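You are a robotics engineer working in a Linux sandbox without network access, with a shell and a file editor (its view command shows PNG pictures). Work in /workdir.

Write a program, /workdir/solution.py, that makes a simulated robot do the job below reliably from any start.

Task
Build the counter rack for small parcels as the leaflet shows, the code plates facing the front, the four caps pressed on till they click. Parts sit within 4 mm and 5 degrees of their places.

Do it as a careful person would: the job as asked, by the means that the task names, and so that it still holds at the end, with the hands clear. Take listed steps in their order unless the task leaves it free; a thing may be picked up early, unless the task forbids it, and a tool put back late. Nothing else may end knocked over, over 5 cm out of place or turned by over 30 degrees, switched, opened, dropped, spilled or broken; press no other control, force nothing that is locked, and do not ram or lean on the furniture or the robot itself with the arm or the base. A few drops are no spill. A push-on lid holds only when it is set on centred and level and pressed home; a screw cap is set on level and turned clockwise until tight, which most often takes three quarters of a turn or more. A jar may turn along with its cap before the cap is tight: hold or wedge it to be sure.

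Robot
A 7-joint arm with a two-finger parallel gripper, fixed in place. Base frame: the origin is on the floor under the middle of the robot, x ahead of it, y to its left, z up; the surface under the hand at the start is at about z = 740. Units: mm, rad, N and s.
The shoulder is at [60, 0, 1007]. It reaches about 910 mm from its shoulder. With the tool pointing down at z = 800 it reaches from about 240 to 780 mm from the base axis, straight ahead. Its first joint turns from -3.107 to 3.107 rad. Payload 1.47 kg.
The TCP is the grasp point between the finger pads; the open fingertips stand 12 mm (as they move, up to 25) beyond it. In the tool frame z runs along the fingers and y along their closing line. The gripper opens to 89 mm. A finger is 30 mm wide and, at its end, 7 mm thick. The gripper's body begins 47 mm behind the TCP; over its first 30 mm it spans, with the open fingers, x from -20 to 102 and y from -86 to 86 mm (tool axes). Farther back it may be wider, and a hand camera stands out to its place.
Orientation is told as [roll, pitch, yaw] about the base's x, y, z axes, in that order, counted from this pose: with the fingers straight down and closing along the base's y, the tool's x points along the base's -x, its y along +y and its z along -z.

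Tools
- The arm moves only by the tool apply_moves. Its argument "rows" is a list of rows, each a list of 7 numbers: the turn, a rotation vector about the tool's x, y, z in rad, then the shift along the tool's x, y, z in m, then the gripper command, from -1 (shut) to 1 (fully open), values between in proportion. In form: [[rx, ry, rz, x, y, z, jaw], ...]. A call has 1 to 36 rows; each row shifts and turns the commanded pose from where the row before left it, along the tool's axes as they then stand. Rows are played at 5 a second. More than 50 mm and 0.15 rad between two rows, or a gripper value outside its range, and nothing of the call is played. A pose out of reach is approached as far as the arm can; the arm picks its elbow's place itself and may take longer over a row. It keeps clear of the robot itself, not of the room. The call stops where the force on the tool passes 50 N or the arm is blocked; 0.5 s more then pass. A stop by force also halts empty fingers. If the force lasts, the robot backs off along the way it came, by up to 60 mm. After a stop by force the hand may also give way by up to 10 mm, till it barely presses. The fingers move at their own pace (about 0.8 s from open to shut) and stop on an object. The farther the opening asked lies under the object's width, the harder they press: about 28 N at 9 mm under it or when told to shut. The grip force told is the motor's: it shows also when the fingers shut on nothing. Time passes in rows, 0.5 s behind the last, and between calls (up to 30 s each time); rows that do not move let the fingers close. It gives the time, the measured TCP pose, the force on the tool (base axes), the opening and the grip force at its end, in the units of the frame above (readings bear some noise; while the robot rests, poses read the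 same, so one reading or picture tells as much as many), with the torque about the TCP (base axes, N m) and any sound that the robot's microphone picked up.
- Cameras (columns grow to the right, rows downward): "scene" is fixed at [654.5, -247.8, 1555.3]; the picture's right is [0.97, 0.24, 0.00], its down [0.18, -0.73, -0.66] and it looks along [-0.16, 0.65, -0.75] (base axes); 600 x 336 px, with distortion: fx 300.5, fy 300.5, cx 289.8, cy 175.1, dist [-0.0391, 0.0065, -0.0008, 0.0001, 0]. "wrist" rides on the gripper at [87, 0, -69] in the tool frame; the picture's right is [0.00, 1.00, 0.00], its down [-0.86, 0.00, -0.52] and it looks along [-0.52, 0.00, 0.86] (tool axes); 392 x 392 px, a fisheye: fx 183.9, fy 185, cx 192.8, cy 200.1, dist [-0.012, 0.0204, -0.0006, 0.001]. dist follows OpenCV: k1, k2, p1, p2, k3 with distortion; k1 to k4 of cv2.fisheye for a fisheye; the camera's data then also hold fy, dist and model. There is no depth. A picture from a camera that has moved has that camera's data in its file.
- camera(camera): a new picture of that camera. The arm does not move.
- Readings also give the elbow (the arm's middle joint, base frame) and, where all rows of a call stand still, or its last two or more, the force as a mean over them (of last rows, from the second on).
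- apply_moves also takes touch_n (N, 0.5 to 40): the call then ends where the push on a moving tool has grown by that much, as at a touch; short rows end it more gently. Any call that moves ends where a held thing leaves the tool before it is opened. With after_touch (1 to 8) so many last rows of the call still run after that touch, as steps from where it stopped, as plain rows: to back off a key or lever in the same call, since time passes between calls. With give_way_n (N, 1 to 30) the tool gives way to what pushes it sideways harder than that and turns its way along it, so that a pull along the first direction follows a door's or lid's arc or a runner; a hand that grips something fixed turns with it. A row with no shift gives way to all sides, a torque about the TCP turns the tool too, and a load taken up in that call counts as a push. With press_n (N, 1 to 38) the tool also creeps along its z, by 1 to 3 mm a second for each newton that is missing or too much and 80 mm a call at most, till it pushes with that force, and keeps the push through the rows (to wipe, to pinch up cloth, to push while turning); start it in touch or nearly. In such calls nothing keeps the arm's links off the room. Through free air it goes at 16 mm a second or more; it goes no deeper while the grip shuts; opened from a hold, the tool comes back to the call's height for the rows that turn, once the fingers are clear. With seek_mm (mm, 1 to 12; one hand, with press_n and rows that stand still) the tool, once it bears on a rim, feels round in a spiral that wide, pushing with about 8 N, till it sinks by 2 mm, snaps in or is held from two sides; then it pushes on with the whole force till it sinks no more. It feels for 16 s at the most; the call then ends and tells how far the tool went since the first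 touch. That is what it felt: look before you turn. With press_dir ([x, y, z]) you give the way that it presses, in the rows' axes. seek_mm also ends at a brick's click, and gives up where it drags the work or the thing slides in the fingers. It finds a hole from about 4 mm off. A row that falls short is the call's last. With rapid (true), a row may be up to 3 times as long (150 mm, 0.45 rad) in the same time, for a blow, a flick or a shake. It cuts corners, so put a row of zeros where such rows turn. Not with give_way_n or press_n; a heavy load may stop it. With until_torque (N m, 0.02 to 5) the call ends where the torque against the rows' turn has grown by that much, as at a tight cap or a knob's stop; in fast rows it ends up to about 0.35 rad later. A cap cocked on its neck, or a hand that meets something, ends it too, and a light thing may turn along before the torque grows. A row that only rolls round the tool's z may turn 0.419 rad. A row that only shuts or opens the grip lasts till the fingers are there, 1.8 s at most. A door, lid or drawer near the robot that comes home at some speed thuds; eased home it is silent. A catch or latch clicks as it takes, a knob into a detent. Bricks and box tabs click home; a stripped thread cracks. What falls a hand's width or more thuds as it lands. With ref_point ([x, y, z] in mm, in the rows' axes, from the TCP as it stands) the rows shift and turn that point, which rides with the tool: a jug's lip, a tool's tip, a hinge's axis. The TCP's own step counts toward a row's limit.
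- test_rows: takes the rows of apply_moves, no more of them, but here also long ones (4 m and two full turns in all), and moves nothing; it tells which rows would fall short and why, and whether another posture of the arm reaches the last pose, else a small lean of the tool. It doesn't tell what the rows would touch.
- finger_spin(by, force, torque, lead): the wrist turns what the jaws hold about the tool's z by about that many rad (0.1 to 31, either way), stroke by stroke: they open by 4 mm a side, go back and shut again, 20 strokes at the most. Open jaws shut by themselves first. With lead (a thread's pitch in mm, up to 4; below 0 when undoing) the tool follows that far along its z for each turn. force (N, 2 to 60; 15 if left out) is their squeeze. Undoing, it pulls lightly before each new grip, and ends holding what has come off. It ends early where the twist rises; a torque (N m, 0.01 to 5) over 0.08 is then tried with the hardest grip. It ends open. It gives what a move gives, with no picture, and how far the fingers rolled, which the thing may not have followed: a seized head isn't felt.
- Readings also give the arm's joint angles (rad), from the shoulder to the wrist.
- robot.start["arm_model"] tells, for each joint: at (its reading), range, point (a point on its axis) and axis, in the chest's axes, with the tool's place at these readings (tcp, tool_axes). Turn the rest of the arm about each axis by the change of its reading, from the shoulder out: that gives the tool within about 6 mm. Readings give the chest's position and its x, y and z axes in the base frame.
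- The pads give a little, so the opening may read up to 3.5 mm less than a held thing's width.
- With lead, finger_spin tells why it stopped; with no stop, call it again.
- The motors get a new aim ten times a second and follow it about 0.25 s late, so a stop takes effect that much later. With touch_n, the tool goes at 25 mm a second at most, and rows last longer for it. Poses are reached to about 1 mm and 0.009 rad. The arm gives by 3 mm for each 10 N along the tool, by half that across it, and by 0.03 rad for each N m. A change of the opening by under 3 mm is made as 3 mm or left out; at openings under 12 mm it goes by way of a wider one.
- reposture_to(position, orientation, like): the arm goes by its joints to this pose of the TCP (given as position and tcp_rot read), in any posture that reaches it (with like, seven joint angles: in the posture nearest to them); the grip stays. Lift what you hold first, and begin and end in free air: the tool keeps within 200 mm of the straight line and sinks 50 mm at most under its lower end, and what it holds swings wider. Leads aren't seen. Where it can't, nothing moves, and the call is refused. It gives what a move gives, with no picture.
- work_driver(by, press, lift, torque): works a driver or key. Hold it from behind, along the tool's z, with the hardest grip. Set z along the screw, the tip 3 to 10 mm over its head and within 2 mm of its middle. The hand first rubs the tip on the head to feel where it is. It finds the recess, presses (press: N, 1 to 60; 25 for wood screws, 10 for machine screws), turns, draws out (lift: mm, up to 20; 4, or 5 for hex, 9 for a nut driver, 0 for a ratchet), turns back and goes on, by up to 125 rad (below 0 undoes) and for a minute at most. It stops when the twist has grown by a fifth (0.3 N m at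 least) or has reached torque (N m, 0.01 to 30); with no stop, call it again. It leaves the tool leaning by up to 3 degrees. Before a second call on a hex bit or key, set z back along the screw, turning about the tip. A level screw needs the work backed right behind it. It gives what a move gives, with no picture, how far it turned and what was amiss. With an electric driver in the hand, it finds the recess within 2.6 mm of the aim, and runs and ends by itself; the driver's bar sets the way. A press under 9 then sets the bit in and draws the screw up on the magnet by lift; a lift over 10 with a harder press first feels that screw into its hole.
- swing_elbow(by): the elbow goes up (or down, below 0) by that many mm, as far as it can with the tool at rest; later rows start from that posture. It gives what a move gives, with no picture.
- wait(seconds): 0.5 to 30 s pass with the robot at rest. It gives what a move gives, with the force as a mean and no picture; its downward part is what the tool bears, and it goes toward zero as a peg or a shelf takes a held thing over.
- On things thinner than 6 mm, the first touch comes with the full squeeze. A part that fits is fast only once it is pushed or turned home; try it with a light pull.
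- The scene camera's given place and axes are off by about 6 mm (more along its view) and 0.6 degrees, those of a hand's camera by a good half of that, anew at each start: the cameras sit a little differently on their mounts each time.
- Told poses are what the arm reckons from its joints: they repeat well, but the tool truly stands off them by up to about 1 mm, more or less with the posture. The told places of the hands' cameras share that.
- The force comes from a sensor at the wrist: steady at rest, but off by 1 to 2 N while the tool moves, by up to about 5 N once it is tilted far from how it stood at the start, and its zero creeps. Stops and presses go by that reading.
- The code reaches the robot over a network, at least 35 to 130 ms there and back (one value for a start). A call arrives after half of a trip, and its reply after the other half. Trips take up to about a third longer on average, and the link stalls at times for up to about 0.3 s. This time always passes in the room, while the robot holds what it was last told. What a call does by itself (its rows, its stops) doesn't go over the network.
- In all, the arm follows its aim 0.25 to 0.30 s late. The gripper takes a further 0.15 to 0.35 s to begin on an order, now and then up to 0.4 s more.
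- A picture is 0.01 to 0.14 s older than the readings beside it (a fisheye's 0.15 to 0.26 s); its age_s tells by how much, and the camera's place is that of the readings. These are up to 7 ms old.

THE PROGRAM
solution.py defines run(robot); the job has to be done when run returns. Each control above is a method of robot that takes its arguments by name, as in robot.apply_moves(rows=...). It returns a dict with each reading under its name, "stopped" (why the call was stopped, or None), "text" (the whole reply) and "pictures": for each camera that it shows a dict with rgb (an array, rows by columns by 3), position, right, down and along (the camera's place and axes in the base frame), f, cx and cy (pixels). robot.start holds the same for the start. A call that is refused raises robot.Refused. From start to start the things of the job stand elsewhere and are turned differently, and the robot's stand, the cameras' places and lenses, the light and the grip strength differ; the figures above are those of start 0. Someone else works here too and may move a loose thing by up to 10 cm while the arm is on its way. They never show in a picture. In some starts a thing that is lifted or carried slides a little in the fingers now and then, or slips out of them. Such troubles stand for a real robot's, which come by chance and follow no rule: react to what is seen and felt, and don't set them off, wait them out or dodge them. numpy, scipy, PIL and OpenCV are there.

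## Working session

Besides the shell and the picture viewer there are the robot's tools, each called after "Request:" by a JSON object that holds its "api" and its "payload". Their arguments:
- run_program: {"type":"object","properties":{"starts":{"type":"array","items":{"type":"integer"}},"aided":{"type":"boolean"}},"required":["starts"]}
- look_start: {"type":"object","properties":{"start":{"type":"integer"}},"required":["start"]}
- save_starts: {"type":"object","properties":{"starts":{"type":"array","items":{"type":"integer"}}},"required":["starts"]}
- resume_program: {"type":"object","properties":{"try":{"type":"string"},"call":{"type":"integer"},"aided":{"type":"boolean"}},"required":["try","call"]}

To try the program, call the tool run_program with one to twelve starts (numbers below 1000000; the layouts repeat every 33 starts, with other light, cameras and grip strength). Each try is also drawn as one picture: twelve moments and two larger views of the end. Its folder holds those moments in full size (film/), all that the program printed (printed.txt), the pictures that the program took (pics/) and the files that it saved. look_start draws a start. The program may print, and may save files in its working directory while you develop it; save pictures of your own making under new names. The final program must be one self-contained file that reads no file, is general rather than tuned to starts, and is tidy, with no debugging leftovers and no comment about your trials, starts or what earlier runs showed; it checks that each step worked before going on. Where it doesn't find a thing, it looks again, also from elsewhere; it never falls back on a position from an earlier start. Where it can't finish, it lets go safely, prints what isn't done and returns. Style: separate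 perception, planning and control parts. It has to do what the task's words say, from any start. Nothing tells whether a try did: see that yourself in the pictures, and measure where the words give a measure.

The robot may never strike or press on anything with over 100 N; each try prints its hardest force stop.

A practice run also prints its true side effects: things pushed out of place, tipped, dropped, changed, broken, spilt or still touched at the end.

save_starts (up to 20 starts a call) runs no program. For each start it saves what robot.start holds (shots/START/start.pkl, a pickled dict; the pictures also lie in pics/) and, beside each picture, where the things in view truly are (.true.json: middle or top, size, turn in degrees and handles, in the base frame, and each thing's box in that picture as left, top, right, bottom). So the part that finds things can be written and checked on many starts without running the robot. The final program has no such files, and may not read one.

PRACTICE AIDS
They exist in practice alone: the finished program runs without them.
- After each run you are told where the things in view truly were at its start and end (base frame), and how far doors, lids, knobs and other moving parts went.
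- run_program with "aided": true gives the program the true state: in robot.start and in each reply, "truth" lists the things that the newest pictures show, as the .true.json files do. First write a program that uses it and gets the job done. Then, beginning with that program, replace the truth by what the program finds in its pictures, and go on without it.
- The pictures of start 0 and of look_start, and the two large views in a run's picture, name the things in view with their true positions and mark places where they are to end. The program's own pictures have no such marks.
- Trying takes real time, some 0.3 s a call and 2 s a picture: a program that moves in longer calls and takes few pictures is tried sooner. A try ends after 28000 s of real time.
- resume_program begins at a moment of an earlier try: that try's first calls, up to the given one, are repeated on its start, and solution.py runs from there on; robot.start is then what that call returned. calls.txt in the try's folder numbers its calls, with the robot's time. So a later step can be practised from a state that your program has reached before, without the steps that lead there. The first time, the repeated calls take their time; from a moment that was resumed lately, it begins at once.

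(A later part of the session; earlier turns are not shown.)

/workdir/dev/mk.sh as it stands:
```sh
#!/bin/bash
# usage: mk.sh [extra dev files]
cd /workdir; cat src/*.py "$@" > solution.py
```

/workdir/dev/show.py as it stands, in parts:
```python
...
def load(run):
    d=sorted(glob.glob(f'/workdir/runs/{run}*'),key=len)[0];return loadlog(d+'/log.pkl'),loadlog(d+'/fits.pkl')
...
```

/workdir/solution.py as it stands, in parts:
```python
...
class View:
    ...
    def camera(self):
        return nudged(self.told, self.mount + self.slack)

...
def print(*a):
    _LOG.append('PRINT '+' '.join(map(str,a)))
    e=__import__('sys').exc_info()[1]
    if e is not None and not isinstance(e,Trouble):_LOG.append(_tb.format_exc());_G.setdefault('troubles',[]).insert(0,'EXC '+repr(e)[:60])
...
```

```bash
cd /workdir && cat src/70_arm.py && grep -n "CAP" src/20_parts.py src/55_steps.py src/60_planner.py src/65_layout.py
```

```text
# ======================================================================================
# Control: the arm and the hand
# ======================================================================================

OUT_OF_REACH = "out of reach"


class Arm:
    """Moves the tool through poses and takes pictures, all in the frame of the wrist camera."""

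    def __init__(self, robot):
        self.robot = robot
        self.reading = robot.start
        self.mount = np.zeros(6)
        self.offsets = []
        self.heard = ""
        self.jaw = self.opening
        self.view_of(robot.start["pictures"]["wrist"])
        self.aim = self.tool

    @property
    def offset(self):
        """From the arm's own reckoning to the one that goes with its pictures."""
        return np.median(self.offsets[-9:], axis=0)

    @property
    def tool(self):
        rotation = Rotation.from_euler("xyz", self.reading["tcp_rot"]).as_matrix() @ FINGERS_DOWN
        return pose(self.reading["position"] + self.offset, rotation)

    @property
    def opening(self):
        return self.reading["grip_width"]

    @property
    def elbow_aside(self):
        return abs(self.reading["joint angles"][2]) > 1.0

    @property
    def turned_over(self):
        """Whether the shoulder or the wrist is in its mirror posture, which is near their ends and reckons worse."""
        return abs(self.reading["joint angles"][2]) > 1.4 or abs(self.reading["joint angles"][4]) > 2.3

    @property
    def force(self):
        return np.array(self.reading.get("mean force", self.reading["force"]))

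    def view_of(self, picture):
        view = View(picture, self.opening, self.mount)
        self.offsets.append(view.tool[:3, 3] - self.reading["position"])
        return view

    def look(self):
        before = self.offset
        view = self.view_of(self.robot.camera(camera="wrist")["pictures"]["wrist"])
        self.aim = shifted(self.aim, self.offset - before)
        return view

    def note(self, reply):
        self.reading = reply
        self.heard += " " + str(reply.get("heard", ""))
        return reply["stopped"]

    def raise_elbow(self):
        self.note(self.robot.swing_elbow(by=200))
        self.aim = self.tool

    def take_posture(self, tool, joints):
        """Goes by the joints to a tool pose, in the posture that is nearest to these angles; returns whether it could."""
        angles = Rotation.from_matrix(tool[:3, :3] @ FINGERS_DOWN).as_euler("xyz")
        try:
            self.note(self.robot.reposture_to(position=(tool[:3, 3] - self.offset).tolist(), orientation=angles.tolist(),
                                              like=joints.tolist()))
        except self.robot.Refused:
            return False
        self.aim = self.tool
        return True

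    def follow(self, tools, step=45.0, rest=1, **options):
        """Goes through the poses, at most `step` mm a row; returns why it stopped, or None."""
        path = [self.aim]
        for tool in tools:
            start = path[-1]
            distance, angle = gap(start, tool)
            count = int(np.ceil(max(distance / step, angle / 0.14, 1e-6)))
            path += [between(start, tool, (k + 1) / count) for k in range(count)]
        path += [path[-1]] * rest
        for first in range(0, len(path) - 1, 36):
            leg = path[first:first + 37]
            twists = [twist_between(a, b) for a, b in zip(leg, leg[1:])]
            jaw = float(np.clip(2 * self.jaw / MAX_OPENING - 1, -1, 1))
            rows = [[*twist[3:].tolist(), *(twist[:3] / 1000).tolist(), jaw] for twist in twists]
            stopped = self.note(self.robot.apply_moves(rows=rows, **options))
            if stopped or OUT_OF_REACH in self.reading["text"]:
                self.aim = self.tool
                return stopped or OUT_OF_REACH
            self.aim = between(leg[-1], self.tool, 0.4 if np.linalg.norm(self.force) < 2 else 0)
        return None

    def set_jaw(self, opening):
        self.jaw = opening
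        self.follow([], rest=5)

src/20_parts.py:28:CAP_HEIGHT, CAP_DEPTH = 14.5, 10.0
src/20_parts.py:91:    return (tube(0, 0, (8.3, 8.3), 3.2, (0, CAP_DEPTH), DARK) + block(11.5, 11.5, (CAP_DEPTH, 13.3), DARK)
src/20_parts.py:92:            + block(11.5, 11.5, (13.3, CAP_HEIGHT), DARK, top_inset=(1.2, 1.2)))
src/20_parts.py:200:CAP = Kind("cap", cap_blocks(), 4, [Grip(Z * CAP_HEIGHT, across, 23, (11.5,)) for across in (X, Y)],
src/20_parts.py:201:           [Grip(side * 11.5 + Z * CAP_HEIGHT / 2, across, width, (15,), side)
src/20_parts.py:202:            for side in SIDES for across, width in ((np.cross(Z, side), 23), (Z, CAP_HEIGHT))]
src/20_parts.py:203:           + [Grip(side * offset + Z * CAP_HEIGHT * (end > 0), np.cross(Z, side), 23, (12.5,), Z * end)
src/20_parts.py:206:CAP_TOP = [Grip(Z * CAP_HEIGHT, across, 0, (TOUCH,)) for across in (X, Y)]
src/20_parts.py:216:KIT = {PANEL: 1, FRONT_BEAM: 1, REAR_BEAM: 1, WIRE_BACK: 1, POST: 4, DIVIDER: 5, GREEN_PLATE: 1, PURPLE_PLATE: 1, CAP: 4}
src/55_steps.py:58:    caps = [step(CAP, (i * POST_X, j * POST_Y, top_z - CAP_DEPTH), CAP_DEPTH, [posts[i, j]]) for i, j in CORNERS]
```

```bash
cd /workdir && cat dev/res.py; sed -n 80,140p dev/dbg.py; tail -8 runs/042_start209/calls.txt
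```

```text
# usage: res.py RUN CALL [extra files] -> solution.py that resumes from the saved state
import sys,glob,pickle,base64,zlib,subprocess
d=sorted(glob.glob(f'/workdir/runs/{sys.argv[1]}*'),key=len)[0];S=pickle.load(open(d+'/states.pkl','rb'))
if len(sys.argv)<3: print({k:sum(i is not None for i,_ in v['steps']) for k,v in S.items()});sys.exit()
open('/workdir/dev/_res.py','w').write(f"\nimport base64 as _b,zlib as _z\n_G['resume']=_pickle.loads(_z.decompress(_b.b64decode({base64.b64encode(zlib.compress(pickle.dumps(S[int(sys.argv[2])])))!r})))\n")
subprocess.run(['/workdir/dev/mk.sh','dev/dbg.py','dev/_res.py']+sys.argv[3:])
_wf=weigh_flips
def weigh_flips(views,scene,part):
    b,l=part.pose,part.leads.copy();_wf(views,scene,part)
    if l[1:].min()<3:_p('  flips',part.kind.name,np.round(l[1:],2).tolist(),'->',np.round(part.leads[1:],2).tolist(),'FLIPPED'*bool(gap(b,part.pose)[1]>1))
_rh=refine_held
def refine_held(view,scene,part,grasp):
    v=_G.get('verbose');_G['verbose']=False;b=grasp.hold
    r=_rh(view,scene,part,grasp);_G['verbose']=v
    _FITS.append(([(view.index,round(view.opening))],[(b.kind.name,b.pose,b.held) for b in list(dict.fromkeys([part]+list(scene)))],1,view.mount.copy()))
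    _p(f'  fit#{len(_FITS)-1} held',part.kind.name,'SLID' if abs(r)>3 else 'slid','%.1f'%r,'tell %.2f'%telling_share(view,scene,part,unit(-view.tool[2,:3]*[1,0,1])),_tw(twist_between(b@grasp.pads,part.pose@grasp.pads)))
    if abs(r)>3:_G.setdefault('troubles',[]).append(f'slid {part.kind.name} {r:.0f}')
    return r
_sv=Job.survey
def _surv(s):
    _G['verbose']=False
    try:_sv(s)
    finally:_G['verbose']=True
Job.survey=_surv
_ti=Trouble.__init__
def _tinit(s,*a):
    _ti(s,*a);_p('TROUBLE',*a);_G.setdefault('troubles',[]).append(str(a[0])[4:44])
Trouble.__init__=_tinit
_ji=Job.__init__
def _jinit(s,robot):
    _G['job']=s;_ji(s,robot)
    if _G.get('resume'):
        S=_G['resume'];K={k.name:k for k in globals().copy().values() if isinstance(k,Kind)}
        B=s.scene.bodies=[Body(K[n],p) for n,p,_ in S['bodies']]
        for b,(_,_,c) in zip(B,S['bodies']):b.carrier=None if c is None else B[c]
        for b,l in zip(B,S.get('leads',[])):b.leads=l
        s.steps=leaflet_steps(s.base);s.scene.last_seen={K[k]:Body(K[k],v if v.ndim==2 else pose(v)) for k,v in S['last'].items()};s.strays=[B[i] for i in S['strays']]
        for t,(i,y) in zip(s.steps,S['steps']):t.part,t.symmetry=(None if i is None else B[i]),y
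        s.arm.mount[:]=S['mount'];s.arm.offsets=list(S['offsets']);s.arm.aim=s.arm.tool
        s.scene.table=np.unpackbits(S['table'])[:np.prod(S['shape'])].reshape(S['shape'])
        s.parts_found=s.plates_read=True;s.surveyed=S['surveyed'];_G['verbose']=True
Job.__init__=_jinit
_run=run
def run(robot):
    _G['rec']=rec=_Rec(robot);t=_time.process_time()
    try: _run(rec)
    except Exception as e:
        _LOG.append(_tb.format_exc());_pr('EXC',repr(e)[:200])
    j=_G['job']
    _pr('seated',sum(bool(s.part) for s in j.steps),'calls',len(rec.log),'cpu',round(_time.process_time()-t),'troubles',[f'{k[:34]}*{v}' for k,v in collections.Counter(_G.get('troubles',[])).items()][:12])
    open('log.txt','w').write('\n'.join(_LOG)+'\n')
    _pickle.dump(rec.log,open('log.pkl','wb'));_pickle.dump(_FITS,open('fits.pkl','wb'));_pickle.dump(_STATES,open('states.pkl','wb'));_pickle.dump(_HUNTS,open('hunts.pkl','wb'))
373 755.9 s camera
374 770.6 s apply_moves
375 775.2 s apply_moves
376 777.0 s apply_moves
377 779.3 s apply_moves
378 780.3 s apply_moves
379 781.4 s apply_moves
380 784.7 s apply_moves
```

```bash
cd /workdir && SC=4 COLS=2 python dev/show.py 042_start209 fit#145 fit#154 2>&1 | tail -3; cat dev/show.py | head -40
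```

```text
    V,B,n=fitstate(L,F,int(a));out.append(draw(V[-1],B,sc,crop,B[:n]))
                       ~~~^^^
ValueError: invalid literal for int() with base 10: 'fit#145'
# usage: show.py RUN fit# [fit#...]   (overlay of the last view of each fit; 'p12' = plain picture of call 12)
exec(open('/workdir/dev/common.py').read())
KINDS={k.name:k for k in globals().copy().values() if isinstance(k,Kind)}
def load(run):
    d=sorted(glob.glob(f'/workdir/runs/{run}*'),key=len)[0];return loadlog(d+'/log.pkl'),loadlog(d+'/fits.pkl')
def fitstate(L,F,i):
    vs,bs,n,m=F[i]
    V=[View(L[j][2]['pictures']['wrist'],o,m.copy()) for j,o in vs]
    return V,[Body(KINDS[k],p,h) for k,p,h in bs],n
if __name__=='__main__':
    L,F=load(sys.argv[1]);out=[];sc=int(os.environ.get('SC',2));crop=eval(os.environ.get('CROP','(0,20,392,330)'))
    for a in sys.argv[2:]:
        if a[0]=='p':
            im=list(L[int(a[1:])][2]['pictures'].values())[-1]['rgb'].astype(np.float32)*1.3
            out.append(cv2.resize(im,None,fx=sc,fy=sc,interpolation=cv2.INTER_CUBIC)[crop[1]*sc:crop[3]*sc,crop[0]*sc:crop[2]*sc]);continue
        V,B,n=fitstate(L,F,int(a));out.append(draw(V[-1],B,sc,crop,B[:n]))
    save(tile(out,int(os.environ.get('COLS',2))),'a.png')
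```

```bash
cd /workdir && SC=4 COLS=2 CROP="(110,130,280,300)" python dev/show.py 042_start209 145 154 p335 p354 2>&1 | tail -3
python - <<'E'
import pickle
L=pickle.load(open('/workdir/runs/042_start209/log.pkl','rb'))
open('/workdir/solution.py','w').write('''
def run(robot):
    for k in range(3):
        rows=[[0,0,0,-0.002*0.18*S,0,0.002,-1]]*14
        r=robot.apply_moves(rows=rows,touch_n=24+6*k)
        print(r['position'],r['force'],r.get('heard'),r['stopped'])
        r=robot.apply_moves(rows=[[0,0,0,0.002*0.18*S,0,-0.002,-1]]*10)
        print(r['position'],r['force'],r.get('heard'),r['stopped'])
S=%d
'''%(-1 if L[375][1]['rows'][10][3]>0 else 1))
print(L[375][1]['rows'][10])
E
```

```text
[7.621850602474911e-18, -2.496141911205921e-18, 1.537005369489274e-17, -0.0003400979441478285, 6.7608678677402165e-06, 0.0018983349109560094, -1.0]
```

View /workdir/dev/a.png

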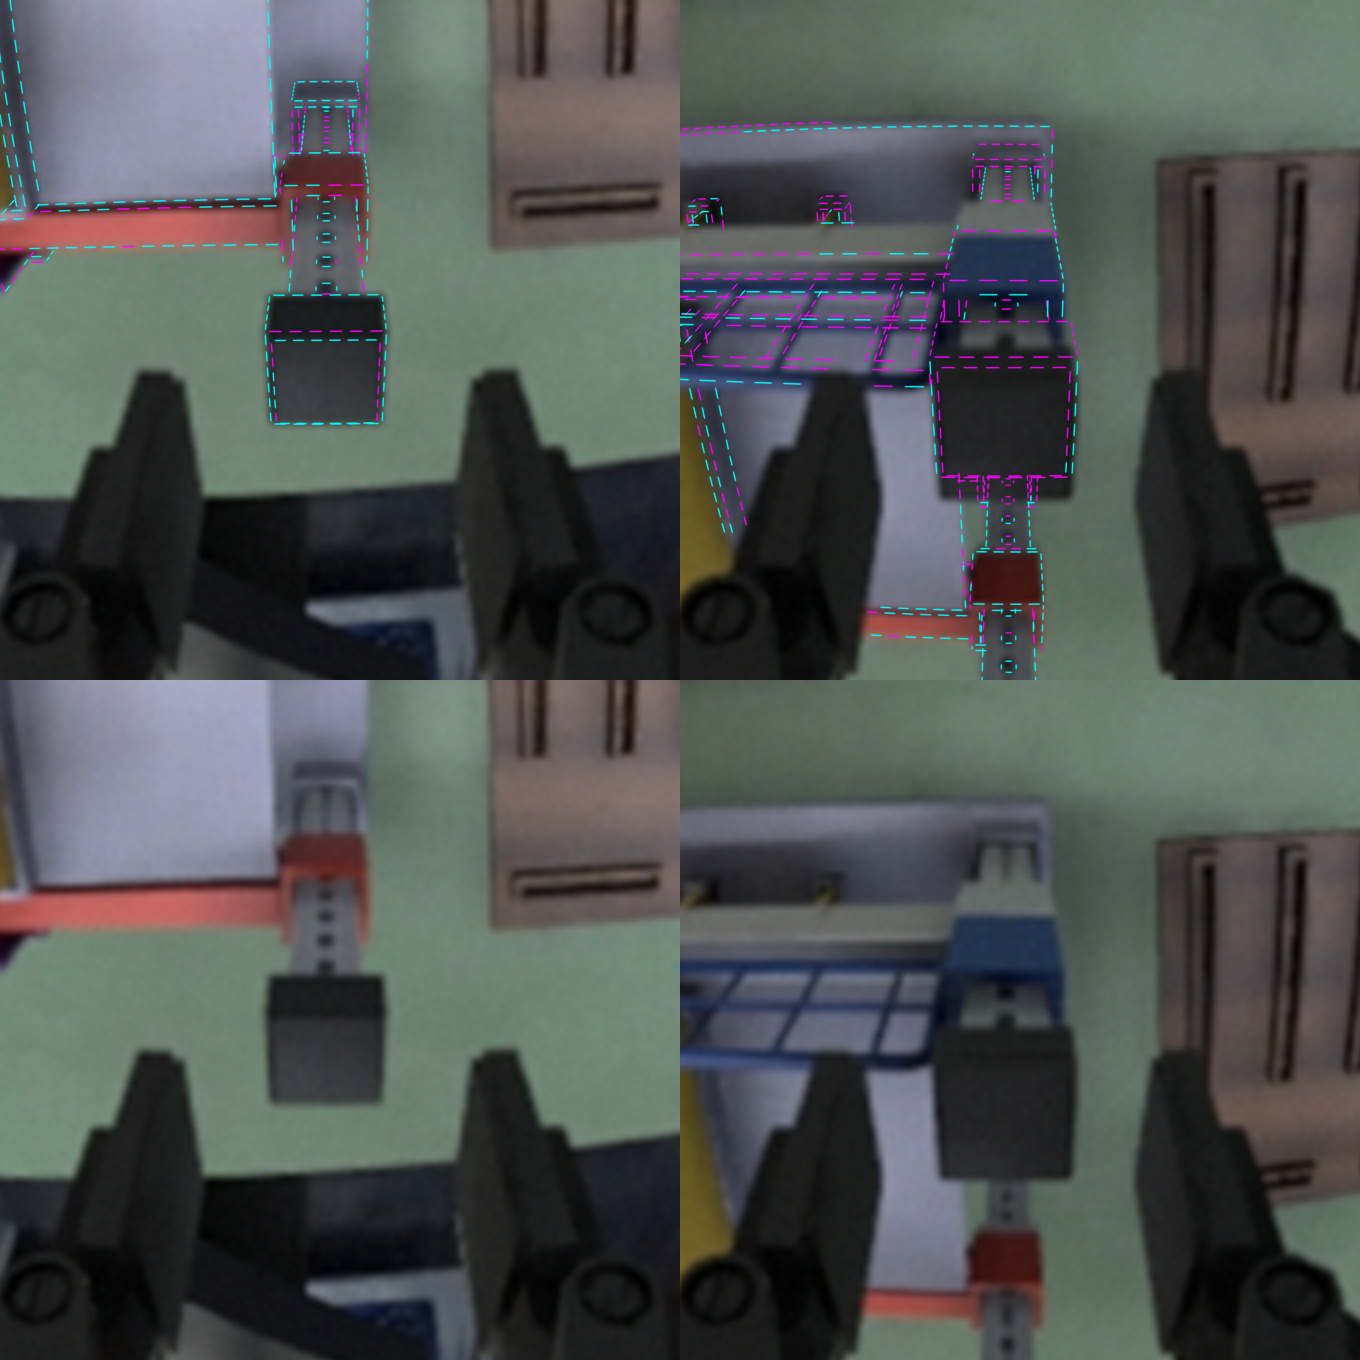

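Request:
{"api": "resume_program", "payload": {"try": "042_start209", "call": 376}}

```text
start 209: the program ran to its end; ended at 795 s after 6 calls; force stops 0; side effects: rack cap3 is still touched; picture: runs/043_start209/film.png
truly, at the start (base frame, mm): rack base middle [488.0, 432.0, 762.0], turned -50.0 degrees; rack post middle [343.0, 644.0, 833.0], turned -45.0 degrees; rack post middle [380.0, 607.0, 833.0], turned -45.0 degrees; rack post middle [303.0, 605.0, 833.0], turned -45.0 degrees; rack post middle [340.0, 568.0, 833.0], turned -45.0 degrees; front beam middle [298.0, 261.0, 753.0], turned -51.0 degrees; rear beam middle [395.0, 296.0, 753.0], turned 130.0 degrees; shelf panel middle [121.0, 471.0, 763.0], turned 144.0 degrees; wire back middle [272.0, 756.0, 766.0], turned 58.0 degrees; shelf divider middle [628.0, 277.0, 768.0], turned -45.0 degrees; shelf divider middle [656.0, 249.0, 768.0], turned -45.0 degrees; shelf divider middle [684.0, 221.0, 768.0], turned -45.0 degrees; shelf divider middle [713.0, 192.0, 768.0], turned -45.0 degrees; shelf divider middle [741.0, 164.0, 768.0], turned -45.0 degrees; code plate middle [566.0, 176.0, 763.0], turned -45.0 degrees; code plate middle [640.0, 103.0, 763.0], turned -45.0 degrees
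truly, at the end (base frame, mm): rack base middle [488.0, 433.0, 762.0], turned -50.0 degrees; rack post middle [616.0, 377.0, 843.0], turned -50.0 degrees; rack post middle [455.0, 568.0, 843.0], turned -50.0 degrees; rack post middle [521.0, 297.0, 843.0], turned -50.0 degrees; rack post middle [360.0, 488.0, 843.0], turned -50.0 degrees; front beam middle [439.0, 391.0, 853.0], turned -50.0 degrees; rear beam middle [536.0, 472.0, 853.0], turned 130.0 degrees; shelf panel middle [488.0, 433.0, 865.0], turned 130.0 degrees; wire back middle [536.0, 473.0, 892.0], turned 130.0 degrees; shelf divider middle [452.0, 476.0, 779.0], turned -50.0 degrees; shelf divider middle [524.0, 389.0, 779.0], turned -50.0 degrees; shelf divider middle [465.0, 461.0, 887.0], turned -50.0 degrees; shelf divider middle [513.0, 404.0, 887.0], turned -50.0 degrees; code plate middle [432.0, 385.0, 774.0], turned -50.0 degrees; code plate middle [432.0, 385.0, 861.0], turned -50.0 degrees; post cap middle [360.0, 488.0, 928.0], turned -139.0 degrees
[626.6, 384.0, 962.0] [-0.2, 0.1, 14.9] None None
[625.8, 383.1, 968.8] [0.5, 0.0, -0.3] None None
[627.9, 384.7, 962.1] [-0.4, -0.3, 22.7] None None
[625.6, 383.2, 962.5] [0.8, 0.0, 2.3] None None
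[628.6, 385.5, 962.0] [0.3, -1.2, 30.1] None None
[626.7, 384.0, 962.4] [0.4, -0.5, 10.8] None None
```

```bash
cd /workdir && python - <<'E'
import pickle
L=pickle.load(open('/workdir/runs/042_start209/log.pkl','rb'))
calls=[L[i][1] for i in (351,352,353)]
open('/workdir/solution.py','w').write('''
CALLS=%r
def show(robot):
    r=robot.camera(camera='wrist')
    t=r['truth']
    print('   ',[(x.get('name'),x.get('middle'),x.get('turn')) for x in (t if isinstance(t,list) else t.values()) if 'cap' in str(x.get('name')) or 'wire' in str(x.get('name'))] or t)
def run(robot):
    show(robot)
    for kw in CALLS:
        r=robot.apply_moves(**kw)
        print(r['position'],r['force'],r.get('heard'),r['stopped'],r['grip_width'])
        show(robot)
'''%calls)
print(calls[0]['rows'][:2],calls[2]['rows'])
E
```

```text
[[1.0321344101989146e-17, 4.017207633093199e-17, 3.853548188163991e-17, -0.00033024350100936315, 5.242383806788098e-06, 0.0018945016757775193, -1.0], [1.0748580851181492e-17, 4.017207633093199e-17, 3.860995643165856e-17, -0.00033024350100936315, 5.242383806788098e-06, 0.001894501675777633, -1.0]] [[7.603744129432817e-18, -1.7216944004447043e-17, 1.6282327564323234e-17, -1.1368683772161603e-16, 4.263256414560601e-17, -0.0123543571112765, 0.011235955056179803], [9.068711722537524e-18, -1.7216944004447043e-17, 1.6558531230975933e-17, 0.0, 2.842170943040401e-17, -0.012354357111276613, 0.011235955056179803], [2.4438102897876775e-17, -4.473224831534532e-17, 1.684629110116785e-17, -2.2737367544323206e-16, -1.4210854715202004e-17, -0.0123543571112765, 0.011235955056179803], [1.789578362712257e-17, -1.6976672699716404e-17, 5.721357019480811e-17, -1.1368683772161603e-16, 0.0, 0.0, 0.011235955056179803]]
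```

Request:
{"api": "resume_program", "payload": {"try": "042_start209", "call": 350, "aided": true}}

```text
start 209: the program ran to its end; ended at 710 s after 7 calls; force stops 0; side effects: none; picture: runs/044_start209/film.png
truly, at the start (base frame, mm): rack base middle [488.0, 432.0, 762.0], turned -50.0 degrees; rack post middle [343.0, 644.0, 833.0], turned -45.0 degrees; rack post middle [380.0, 607.0, 833.0], turned -45.0 degrees; rack post middle [303.0, 605.0, 833.0], turned -45.0 degrees; rack post middle [340.0, 568.0, 833.0], turned -45.0 degrees; front beam middle [298.0, 261.0, 753.0], turned -51.0 degrees; rear beam middle [395.0, 296.0, 753.0], turned 130.0 degrees; shelf panel middle [121.0, 471.0, 763.0], turned 144.0 degrees; wire back middle [272.0, 756.0, 766.0], turned 58.0 degrees; shelf divider middle [628.0, 277.0, 768.0], turned -45.0 degrees; shelf divider middle [656.0, 249.0, 768.0], turned -45.0 degrees; shelf divider middle [684.0, 221.0, 768.0], turned -45.0 degrees; shelf divider middle [713.0, 192.0, 768.0], turned -45.0 degrees; shelf divider middle [741.0, 164.0, 768.0], turned -45.0 degrees; code plate middle [566.0, 176.0, 763.0], turned -45.0 degrees; code plate middle [640.0, 103.0, 763.0], turned -45.0 degrees
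truly, at the end (base frame, mm): rack base middle [488.0, 433.0, 762.0], turned -50.0 degrees; rack post middle [616.0, 377.0, 843.0], turned -50.0 degrees; rack post middle [454.0, 568.0, 843.0], turned -50.0 degrees; rack post middle [521.0, 297.0, 843.0], turned -50.0 degrees; rack post middle [360.0, 488.0, 843.0], turned -50.0 degrees; front beam middle [439.0, 391.0, 853.0], turned -50.0 degrees; rear beam middle [535.0, 473.0, 853.0], turned 130.0 degrees; shelf panel middle [488.0, 433.0, 865.0], turned 131.0 degrees; wire back middle [535.0, 473.0, 892.0], turned 130.0 degrees; shelf divider middle [524.0, 389.0, 779.0], turned -50.0 degrees; shelf divider middle [464.0, 462.0, 887.0], turned -49.0 degrees; shelf divider middle [513.0, 405.0, 887.0], turned -49.0 degrees; code plate middle [432.0, 385.0, 774.0], turned -50.0 degrees; code plate middle [431.0, 385.0, 861.0], turned -50.0 degrees; post cap middle [360.0, 488.0, 928.0], turned -139.0 degrees; post cap middle [454.0, 568.0, 928.0], turned -49.0 degrees
    [('wire back', None, None)]
[618.4, 378.1, 947.7] [-1.3, -0.7, 1.3] snap stopped in row 13: the force on the tool changed by as much as was asked; the commanded pose now lies on the row's line, as far along as the tool got 23.2
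    [('wire back', None, None)]
[619.1, 378.5, 947.8] [0.3, -0.1, -0.2] None None 44.4
    [('wire back', None, None)]
[613.2, 373.7, 984.3] [0.8, 0.1, -0.3] None None 44.4
    [('wire back', None, None)]
```

```bash
cd /workdir && python - <<'E'
import pickle
L=pickle.load(open('/workdir/runs/042_start209/log.pkl','rb'))
calls=[L[i][1] for i in (351,352,353)]
calls[0]['touch_n']=30
open('/workdir/solution.py','w').write('''
CALLS=%r
def show(robot):
    for c in ('wrist','scene'):
        r=robot.camera(camera=c)
        t=r['truth']
        print('   ',c,[str(x)[:150] for x in t if 'cap' in str(x)[:60]])
def run(robot):
    for kw in CALLS:
        r=robot.apply_moves(**kw)
        print(r['position'],r['force'],r.get('heard'),r['stopped'],r['grip_width'],r['text'].split('chest axes')[1][60:])
        show(robot)
'''%calls)
for i in (351,352,353): print(L[i][2]['text'].split('chest axes')[1])
E
```

```text
: [[1.0, 0.0, 0.0005], [0.0, 1.0, 0.0003], [-0.0005, -0.0003, 1.0]]
heard: snap
: [[1.0, 0.0, 0.0], [0.0, 1.0, 0.0], [0.0, 0.0, 1.0]]
: [[1.0, 0.0, 0.0], [0.0, 1.0, 0.0], [0.0, 0.0, 1.0]]
```

Request:
{"api": "resume_program", "payload": {"try": "042_start209", "call": 350, "aided": true}}

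```text
start 209: the program ran to its end; ended at 711 s after 9 calls; force stops 0; side effects: none; picture: runs/045_start209/film.png
truly, at the start (base frame, mm): rack base middle [488.0, 432.0, 762.0], turned -50.0 degrees; rack post middle [343.0, 644.0, 833.0], turned -45.0 degrees; rack post middle [380.0, 607.0, 833.0], turned -45.0 degrees; rack post middle [303.0, 605.0, 833.0], turned -45.0 degrees; rack post middle [340.0, 568.0, 833.0], turned -45.0 degrees; front beam middle [298.0, 261.0, 753.0], turned -51.0 degrees; rear beam middle [395.0, 296.0, 753.0], turned 130.0 degrees; shelf panel middle [121.0, 471.0, 763.0], turned 144.0 degrees; wire back middle [272.0, 756.0, 766.0], turned 58.0 degrees; shelf divider middle [628.0, 277.0, 768.0], turned -45.0 degrees; shelf divider middle [656.0, 249.0, 768.0], turned -45.0 degrees; shelf divider middle [684.0, 221.0, 768.0], turned -45.0 degrees; shelf divider middle [713.0, 192.0, 768.0], turned -45.0 degrees; shelf divider middle [741.0, 164.0, 768.0], turned -45.0 degrees; code plate middle [566.0, 176.0, 763.0], turned -45.0 degrees; code plate middle [640.0, 103.0, 763.0], turned -45.0 degrees
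truly, at the end (base frame, mm): rack base middle [488.0, 433.0, 762.0], turned -50.0 degrees; rack post middle [615.0, 376.0, 844.0], turned -50.0 degrees; rack post middle [453.0, 567.0, 844.0], turned -50.0 degrees; rack post middle [521.0, 297.0, 843.0], turned -50.0 degrees; rack post middle [360.0, 488.0, 843.0], turned -50.0 degrees; front beam middle [439.0, 391.0, 853.0], turned -50.0 degrees; rear beam middle [534.0, 471.0, 853.0], turned 130.0 degrees; shelf panel middle [487.0, 432.0, 865.0], turned 130.0 degrees; wire back middle [533.0, 471.0, 892.0], turned 130.0 degrees; shelf divider middle [524.0, 389.0, 779.0], turned -50.0 degrees; shelf divider middle [463.0, 461.0, 887.0], turned -50.0 degrees; shelf divider middle [511.0, 404.0, 887.0], turned -50.0 degrees; code plate middle [432.0, 385.0, 774.0], turned -50.0 degrees; code plate middle [431.0, 385.0, 861.0], turned -50.0 degrees; post cap middle [360.0, 488.0, 928.0], turned -139.0 degrees; post cap middle [452.0, 566.0, 929.0], turned -50.0 degrees
[618.4, 378.4, 943.1] [-0.8, 0.0, 25.8] snap None 23.2 , 1.0]]
heard: snap
    wrist ["{'name': 'post cap', 'centre': [360.0, 488.0, 928.0], 'size': [23.0, 23.0, 15.0], 'yaw': -139.0, 'tilt': 0, 'foot_top_z': [921.0, 936.0]}", "{'name': 'post cap', 'centre': [456.0, 569.0, 929.0], 'size': [23.0, 23.0, 15.0], 'yaw': -49.0, 'tilt': 0, 'foot_top_z': [921.0, 936.0]}"]
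    scene ["{'name': 'post cap', 'centre': [360.0, 488.0, 928.0], 'size': [23.0, 23.0, 15.0], 'yaw': -139.0, 'tilt': 0, 'foot_top_z': [921.0, 936.0]}", "{'name': 'post cap', 'centre': [455.0, 569.0, 929.0], 'size': [23.0, 23.0, 15.0], 'yaw': -49.0, 'tilt': 0, 'foot_top_z': [921.0, 936.0]}"]
[618.4, 378.5, 943.3] [0.5, 0.3, -0.2] None None 44.4 
    wrist ["{'name': 'post cap', 'centre': [360.0, 488.0, 928.0], 'size': [23.0, 23.0, 15.0], 'yaw': -139.0, 'tilt': 0, 'foot_top_z': [921.0, 936.0]}"]
    scene ["{'name': 'post cap', 'centre': [360.0, 488.0, 928.0], 'size': [23.0, 23.0, 15.0], 'yaw': -139.0, 'tilt': 0, 'foot_top_z': [921.0, 936.0]}"]
[609.9, 371.5, 955.0] [0.7, 0.1, -0.3] None None 44.4 
    wrist ["{'name': 'post cap', 'centre': [360.0, 488.0, 928.0], 'size': [23.0, 23.0, 15.0], 'yaw': -139.0, 'tilt': 0, 'foot_top_z': [921.0, 936.0]}", "{'name': 'post cap', 'centre': [452.0, 566.0, 929.0], 'size': [23.0, 23.0, 15.0], 'yaw': -50.0, 'tilt': 1, 'foot_top_z': [921.0, 936.0]}"]
    scene ["{'name': 'post cap', 'centre': [360.0, 488.0, 928.0], 'size': [23.0, 23.0, 15.0], 'yaw': -139.0, 'tilt': 0, 'foot_top_z': [921.0, 936.0]}", "{'name': 'post cap', 'centre': [452.0, 566.0, 929.0], 'size': [23.0, 23.0, 15.0], 'yaw': -50.0, 'tilt': 1, 'foot_top_z': [921.0, 936.0]}"]
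```

```bash
cd /workdir && ls runs/045_start209/pics runs/044_start209/pics && python - <<'E'
import cv2,glob,numpy as np
fs=sorted(glob.glob('/workdir/runs/045_start209/pics/*wrist.png'))[-3:]+sorted(glob.glob('/workdir/runs/044_start209/pics/*wrist.png'))[-3:]
ims=[cv2.resize((cv2.imread(f).astype(np.float32)*1.6).clip(0,255).astype(np.uint8)[130:300,120:270],None,fx=3,fy=3,interpolation=cv2.INTER_CUBIC) for f in fs]
cv2.imwrite('/workdir/dev/a.png',np.vstack([np.hstack(ims[:3]),np.hstack(ims[3:])]))
E
```

```text
runs/044_start209/pics:
397_wrist.json
397_wrist.png
399_wrist.json
399_wrist.png
401_wrist.json
401_wrist.png
403_wrist.json
403_wrist.png

runs/045_start209/pics:
399_wrist.json
399_wrist.png
400_scene.json
400_scene.png
402_wrist.json
402_wrist.png
403_scene.json
403_scene.png
405_wrist.json
405_wrist.png
406_scene.json
406_scene.png
```

View /workdir/dev/a.png

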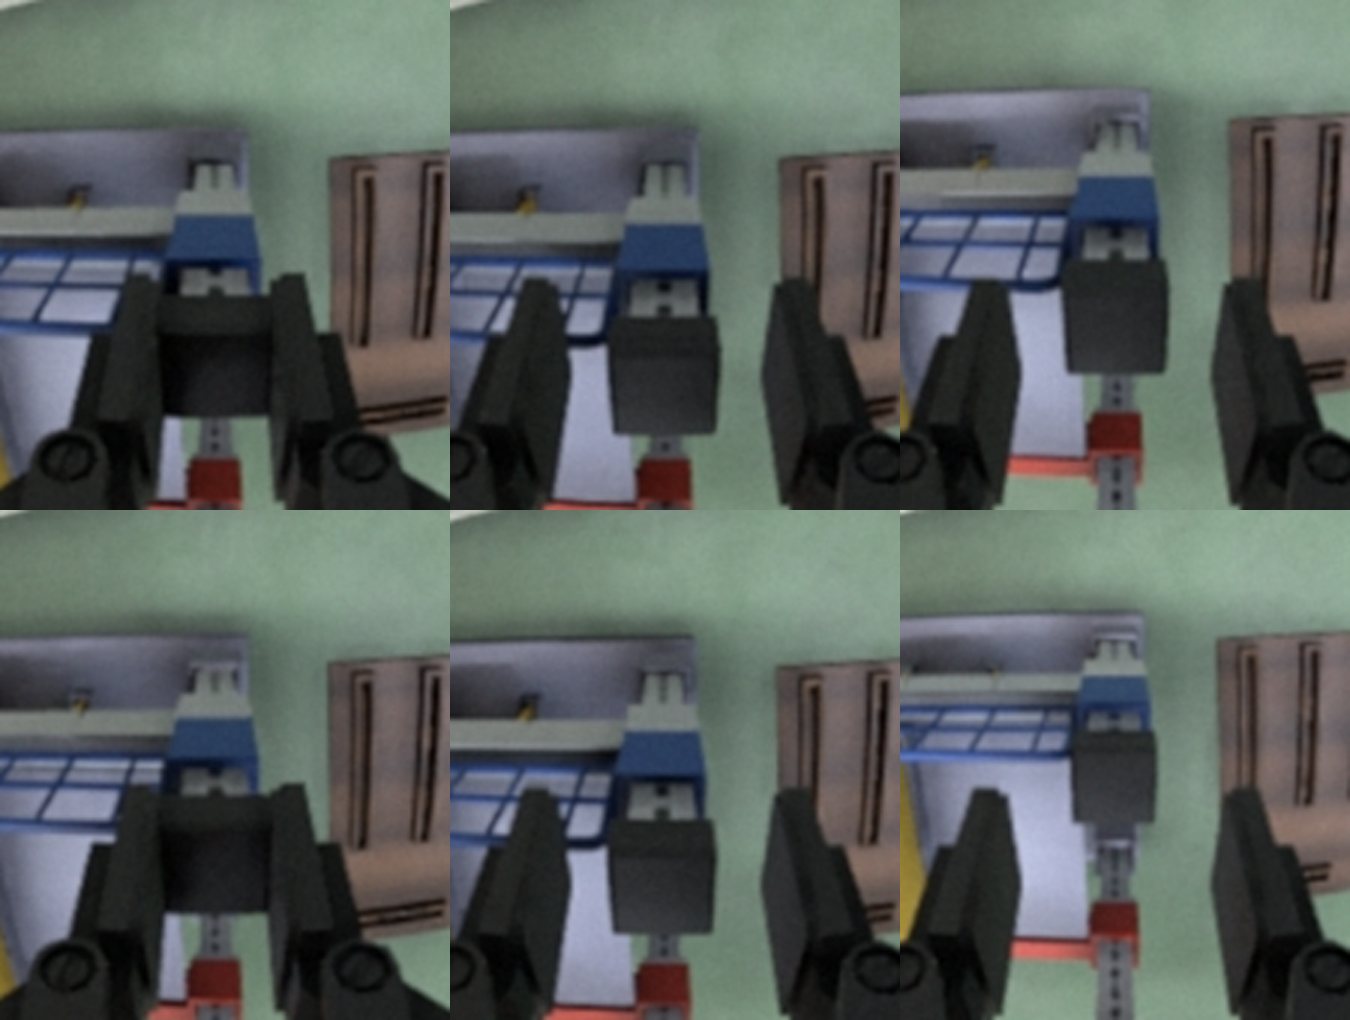

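```bash
cd /workdir && cp -r src dev/src_042 && cat src/55_steps.py && grep -n "heard" src/*.py && grep -h -B3 "LOWER cap" runs/042*/log.txt | grep "'touch_n': 3" | sed 's/.*left (//; s/|.*//' | awk '{print -$3-7}' | sort -n | tr '\n' ' '
```

```text
# ======================================================================================
# Planning: the leaflet's steps
# ======================================================================================


class Place:
    """Where a part can sit: a seat in a holder's frame, or on the bare table if there is no holder.

    `entry` is how far above its seat the part first meets what guides it; `supports` are places whose parts carry it.
    """

    def __init__(self, kind, holder, seat, entry=0.0, supports=()):
        self.kind, self.holder, self.seat, self.entry, self.supports = kind, holder, seat, entry, supports
        self.part, self.symmetry = None, np.eye(4)

    @property
    def target(self):
        """The seat in the base frame, carried along with its supports as they truly stand."""
        seat = self.holder.pose @ self.seat if self.holder else self.seat
        if not self.supports:
            return seat
        ought, stand = [], []
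        for support in self.supports:
            low, high = support.kind.shape.low, support.kind.shape.high
            anchors = [(x, y, high[2]) for x in (low[0], high[0]) for y in (low[1], high[1])]
            ought += list(apply(self.holder.pose @ support.seat, anchors))
            stand += list(apply(support.part.pose @ inverse(support.symmetry), anchors))
        ought, stand = np.array(ought), np.array(stand)
        a, b = ((points - points.mean(0)) @ [1, 1j, 0] for points in (ought, stand))
        return flat_pose(*stand.mean(0), np.angle(np.vdot(a, b))) @ shifted(seat, -ought.mean(0))

    def nearest_symmetry(self, part):
        return min(self.kind.symmetries, key=lambda symmetry: gap(self.target @ symmetry, part.pose)[1])

    def holds(self, part):
        """Whether the part sits here."""
        distance, angle = gap(self.target @ self.nearest_symmetry(part), part.pose)
        return distance < 4.5 and angle < 0.07


def leaflet_steps(base):
    """The places of the rack's parts in the order of the leaflet."""
    def step(kind, position, entry, supports=(), yaw=0.0):
        return Place(kind, base, flat_pose(*position, yaw), entry, supports)

    beam_z = DECK + COLLAR_TOP
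    shelf_z, top_z = beam_z + LEDGE_TOP, DECK + POST_LENGTH
    lower = [step(GREEN_PLATE, (0, BASE_POCKET_Y, DECK), 10)]
    lower += [step(DIVIDER, (x, 0, DECK), SLOT_TOP - DECK) for x in LOWER_SLOTS]
    posts = {(i, j): step(POST, (i * POST_X, j * POST_Y, DECK), SOCKET_TOP - DECK) for i, j in CORNERS}
    front_posts, rear_posts = ([posts[i, j] for i in (-1, 1)] for j in (-1, 1))
    front = step(FRONT_BEAM, (0, -POST_Y, beam_z), top_z - beam_z, front_posts)
    rear = step(REAR_BEAM, (0, POST_Y, beam_z), top_z - beam_z, rear_posts, np.pi)
    panel = step(PANEL, (0, 0, shelf_z), BEAM_HEIGHT - LEDGE_TOP, [front, rear])
    upper = [step(PURPLE_PLATE, (0, BEAM_POCKET_Y - POST_Y, beam_z + POCKET_FLOOR), POCKET_TOP - POCKET_FLOOR, [front])]
    upper += [step(DIVIDER, (x, 0, shelf_z + PANEL_DECK), PANEL_HEIGHT - PANEL_DECK, [panel]) for x in UPPER_SLOTS]
    back = step(WIRE_BACK, (0, POST_Y, beam_z + BEAM_HEIGHT), top_z - beam_z - BEAM_HEIGHT, rear_posts)
    caps = [step(CAP, (i * POST_X, j * POST_Y, top_z - CAP_DEPTH), CAP_DEPTH, [posts[i, j]]) for i, j in CORNERS]
    return [*lower, *posts.values(), rear, front, panel, *upper, back, *caps]
src/70_arm.py:17:        self.heard = ""
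src/70_arm.py:62:        self.heard += " " + str(reply.get("heard", ""))
src/80_job.py:371:        arm.heard = ""
src/80_job.py:378:        if inside and place.kind is CAP and place.holder and "snap" not in arm.heard:
src/80_job.py:421:        arm.jaw, arm.heard, home = 0, "", step.target @ step.nearest_symmetry(cap)
src/80_job.py:426:        if "snap" not in arm.heard and abs(height) > 2:
src/80_job.py:471:        part, self.arm.heard = self.choose(step), ""
src/80_job.py:476:            if part.kind is CAP and "snap" not in self.arm.heard:
0.5 0.6 0.9 1 1.1 1.2 1.3 1.3 1.5 1.6 1.7 1.7 1.8 1.8 1.9 1.9 1.9 1.9 1.9 2 2 2 2 2 2 2.1 2.2 2.2 2.3 2.3 2.3 2.4 2.4 2.4 2.5 2.6 2.6 2.7 2.7 2.7 2.7 2.8 2.8 3.1 3.2 3.2 3.3 3.5 
```

```bash
cd /workdir && grep -h "GRASP cap" runs/04[02]*/log.txt | sed 's/.*tilt/tilt/; s/open.*//' | sort | uniq -c; grep -n "TOUCH" src/*.py; sed -n 1,140p src/60_planner.py
```

```text
      1 tilt -10 slant 10 depth 11.5 
     62 tilt 0 slant 0 depth 11.5 
      1 tilt 0 slant 1 depth 11.5 
     33 tilt 10 slant 10 depth 11.5 
src/20_parts.py:34:TOUCH = 0.01
src/20_parts.py:206:CAP_TOP = [Grip(Z * CAP_HEIGHT, across, 0, (TOUCH,)) for across in (X, Y)]
src/60_planner.py:193:        return [(abs(tilt), Grasp(Grip(point, turn(Z * angle) @ across, 0, ()), TOUCH, 0, tilt).tool)
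# ======================================================================================
# Planning: grasps and routes
# ======================================================================================


class Relief:
    """The height of the highest thing over each spot, with everything widened by a margin.

    What hangs above the ceiling is left out.
    """

    CELL = 2.0

    def __init__(self, bodies, margin, floor=TABLE_Z, ceiling=np.inf):
        self.top = np.full((MAP_SIZE[::-1] / self.CELL).astype(int), floor, np.float32)
        blocks = [corners for body in bodies if not body.held for corners in apply(body.pose, body.shape.corners)
                  if corners[:, 2].min() < ceiling]
        for corners in sorted(blocks, key=lambda corners: corners[:, 2].max()):
            cells = np.rint((corners[:, :2] - MAP_CORNER) / self.CELL).astype(np.int32)
            cv2.fillConvexPoly(self.top, cv2.convexHull(cells), max(floor, corners[:, 2].max()))
        size = 2 * int(margin / self.CELL) + 1
        self.top = cv2.dilate(self.top, cv2.getStructuringElement(cv2.MORPH_ELLIPSE, (size, size)))

    def heights(self, points):
        """How far each point is over the relief."""
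        return points[..., 2] - map_at(self.top, points)

    def clearance(self, tools, points=np.zeros((1, 3))):
        """The least height over the relief of points that ride on each of the tool poses."""
        tools = np.reshape(tools, (-1, 4, 4)).astype(np.float32)
        return float(self.heights((tools[:, :3, :3] @ points.T.astype(np.float32) + tools[:, :3, 3:]).swapaxes(1, 2)).min())

    def lifted(self, tool, points, room):
        """The tool pose raised, if need be, until the points have that much room under them."""
        return shifted(tool, Z * max(0.0, room - self.clearance(tool, points)))


class Grasp:
    """One way to hold a part: a grip, taken so deep, from one side, with the hand tilted along the pads."""

    PAD = np.stack(np.meshgrid(np.linspace(-15, 15, 31), [0], np.arange(0.0, -70, -1)), -1).reshape(-1, 3)

    def __init__(self, grip, depth, flip, tilt):
        self.grip, self.depth, self.tilt = grip, depth, tilt
        slant, frame = turn(Y * tilt) @ FINGERS_DOWN, grip.at @ flat_pose(0, 0, 0, flip)
        tip = 15 * abs(np.sin(tilt)) - depth
        pad = self.PAD @ slant.T + Z * tip
        bite = pad[pad[:, 2] <= 0].mean(0)
        self.pads = frame @ pose(Z * bite[2], slant)
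        self.tool = frame @ pose((-bite[0], 0, tip), slant) @ pose(-Z * fingertip_reach(grip.width))
        self.opening = self.release = self.place = self.symmetry = self.hold = None

    def between_pads(self, held):
        """A part's pose in the tool frame, centred and squared up as the flat pads leave it."""
        meant = inverse(self.tool) @ self.pads
        return nudged(meant, twist_between(meant, held @ self.pads) * [1, 0, 1, 0, 1, 0]) @ inverse(self.pads)

    def fouls(self, shape):
        """Whether the hand, behind its fingers, would meet the part."""
        skin = hand_shape(30).skin
        points = apply(self.tool, skin[skin[:, 2] < -35])
        return ((points > shape.low - 6) & (points < shape.high + 6)).all(1).any()

    def withdrawn(self, at, room):
        """The tool drawn back along its fingers from a part at that pose, till they are clear of its top."""
        return at @ self.tool @ pose(-Z * (self.depth + room) / np.cos(self.tilt))

    def widest_opening(self, at, relief):
        """How far the fingers can open round a part at that pose and still come and go; None: not at all."""
        way = [between(at @ self.tool, self.withdrawn(at, 25), share) for share in (0, 0.25, 0.5, 1)]
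        if relief.clearance(way[0], hand_shape(round(self.grip.width + 2)).skin) < 0.2:
            return None
        openings = (round(self.grip.width + room) for room in (22, 15, 9, 6))
        return next((opening for opening in openings if relief.clearance(way, hand_shape(opening).skin) > 0.2), None)


@functools.cache
def grasps_at(grip, shape):
    grasps = (Grasp(grip, depth, flip, tilt) for depth in grip.depths for flip in (0, np.pi)
              for tilt in np.radians(range(-60, 61, 10)))
    return [grasp for grasp in grasps if not grasp.fouls(shape)]


class Transfer:
    """The cheapest chain of grasps that takes a part to a goal, by way of places to rest it if need be.

    Each grasp has a cost at each pose of the part; reach and room are tested only where a chain counts on them.
    """

    STEEPEST, PER_MOVE, MOST_MOVES = np.radians(66), 3.0, 5

    def __init__(self, planner, part, grips, goal, rests, bodies):
        self.planner, self.part = planner, part
        others = [body for body in bodies if body is not part]
        self.bare, self.tight, self.wide = (Relief(others, margin) for margin in (0, 2, 8))
        self.grasps = [grasp for grip in grips for grasp in grasps_at(grip, part.shape)]
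        self.stops = [(None, None)] + [(place, symmetry) for place in (goal, *rests) for symmetry in part.kind.symmetries]
        self.poses = np.array([part.pose] + [place.target @ symmetry for place, symmetry in self.stops[1:]])
        self.goals = np.array([place is goal for place, _ in self.stops])
        self.own = np.array([abs(g.tilt) + (g.grip.depths[0] - g.depth) / 10 + (g.grip not in part.kind.grips)
                             + np.linalg.norm(g.grip.at[:2, 3]) / 30 for g in self.grasps]) + self.PER_MOVE
        tools = self.poses[:, None] @ np.array([grasp.tool for grasp in self.grasps])
        slant = np.arccos(np.clip(-tools[..., 2, 2], -1, 1))
        self.costs = np.where(slant < self.STEEPEST, slant + 4 * (slant - 0.8).clip(0), np.inf)
        self.costs += [[0.12 * gap(part.pose, at)[1]] for at in self.poses]
        by_an_end = [abs(grasp.grip.at[0, 3]) > 60 for grasp in self.grasps]
        self.costs[np.ix_([bool(place and place.supports) for place, _ in self.stops], by_an_end)] = np.inf
        for failed in planner.failures:
            self.costs[0] += [2.0 * (np.dot(gap(failed, tool), (1 / 15, 3)) < 1) for tool in tools[0]]
        self.reach_tested, self.openings = set(), {}

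    def chain(self):
        """The cost and the (stop, grasp, next stop) of each move of the cheapest chain, as far as is known."""
        left, choices = np.where(self.goals, 0.0, np.inf), []
        for _ in range(self.MOST_MOVES):
            onward = self.costs[1:] + left[1:, None]
            total = self.costs + self.own + onward.min(0)
            choices.append((total.argmin(1), 1 + onward.argmin(0)))
            left = np.where(self.goals, 0.0, total.min(1))
        stop, moves = 0, []
        for grasps, stops in reversed(choices):
            if np.isfinite(left[0]) and not self.goals[stop]:
                moves.append((stop, grasps[stop], stops[grasps[stop]]))
                stop = moves[-1][2]
        return left[0], moves

    def test_reach(self, stop):
        at, usable = self.poses[stop], np.flatnonzero(np.isfinite(self.costs[stop]))
        lifted = shifted(at, Z * self.planner.rise(self.part.shape, at, self.wide))
        self.costs[stop, usable] += self.planner.strain([[at @ g.tool, lifted @ g.tool, g.withdrawn(at, Planner.HOVER)]
                                                         for g in (self.grasps[i] for i in usable)]).max(1)
        self.reach_tested.add(stop)

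    def test_room(self, stop, index):
        grasp = self.grasps[index]
        opening, toll = grasp.widest_opening(self.poses[stop], self.tight), 0
        if not opening and stop == 0 and self.part.carrier is None:
            opening, toll = grasp.widest_opening(self.poses[stop], self.bare), 8
        tool = self.poses[stop] @ grasp.tool
        if grasp.grip.on_edges and self.bare.clearance(tool, hand_shape(round(grasp.grip.width)).skin) < 3:
```

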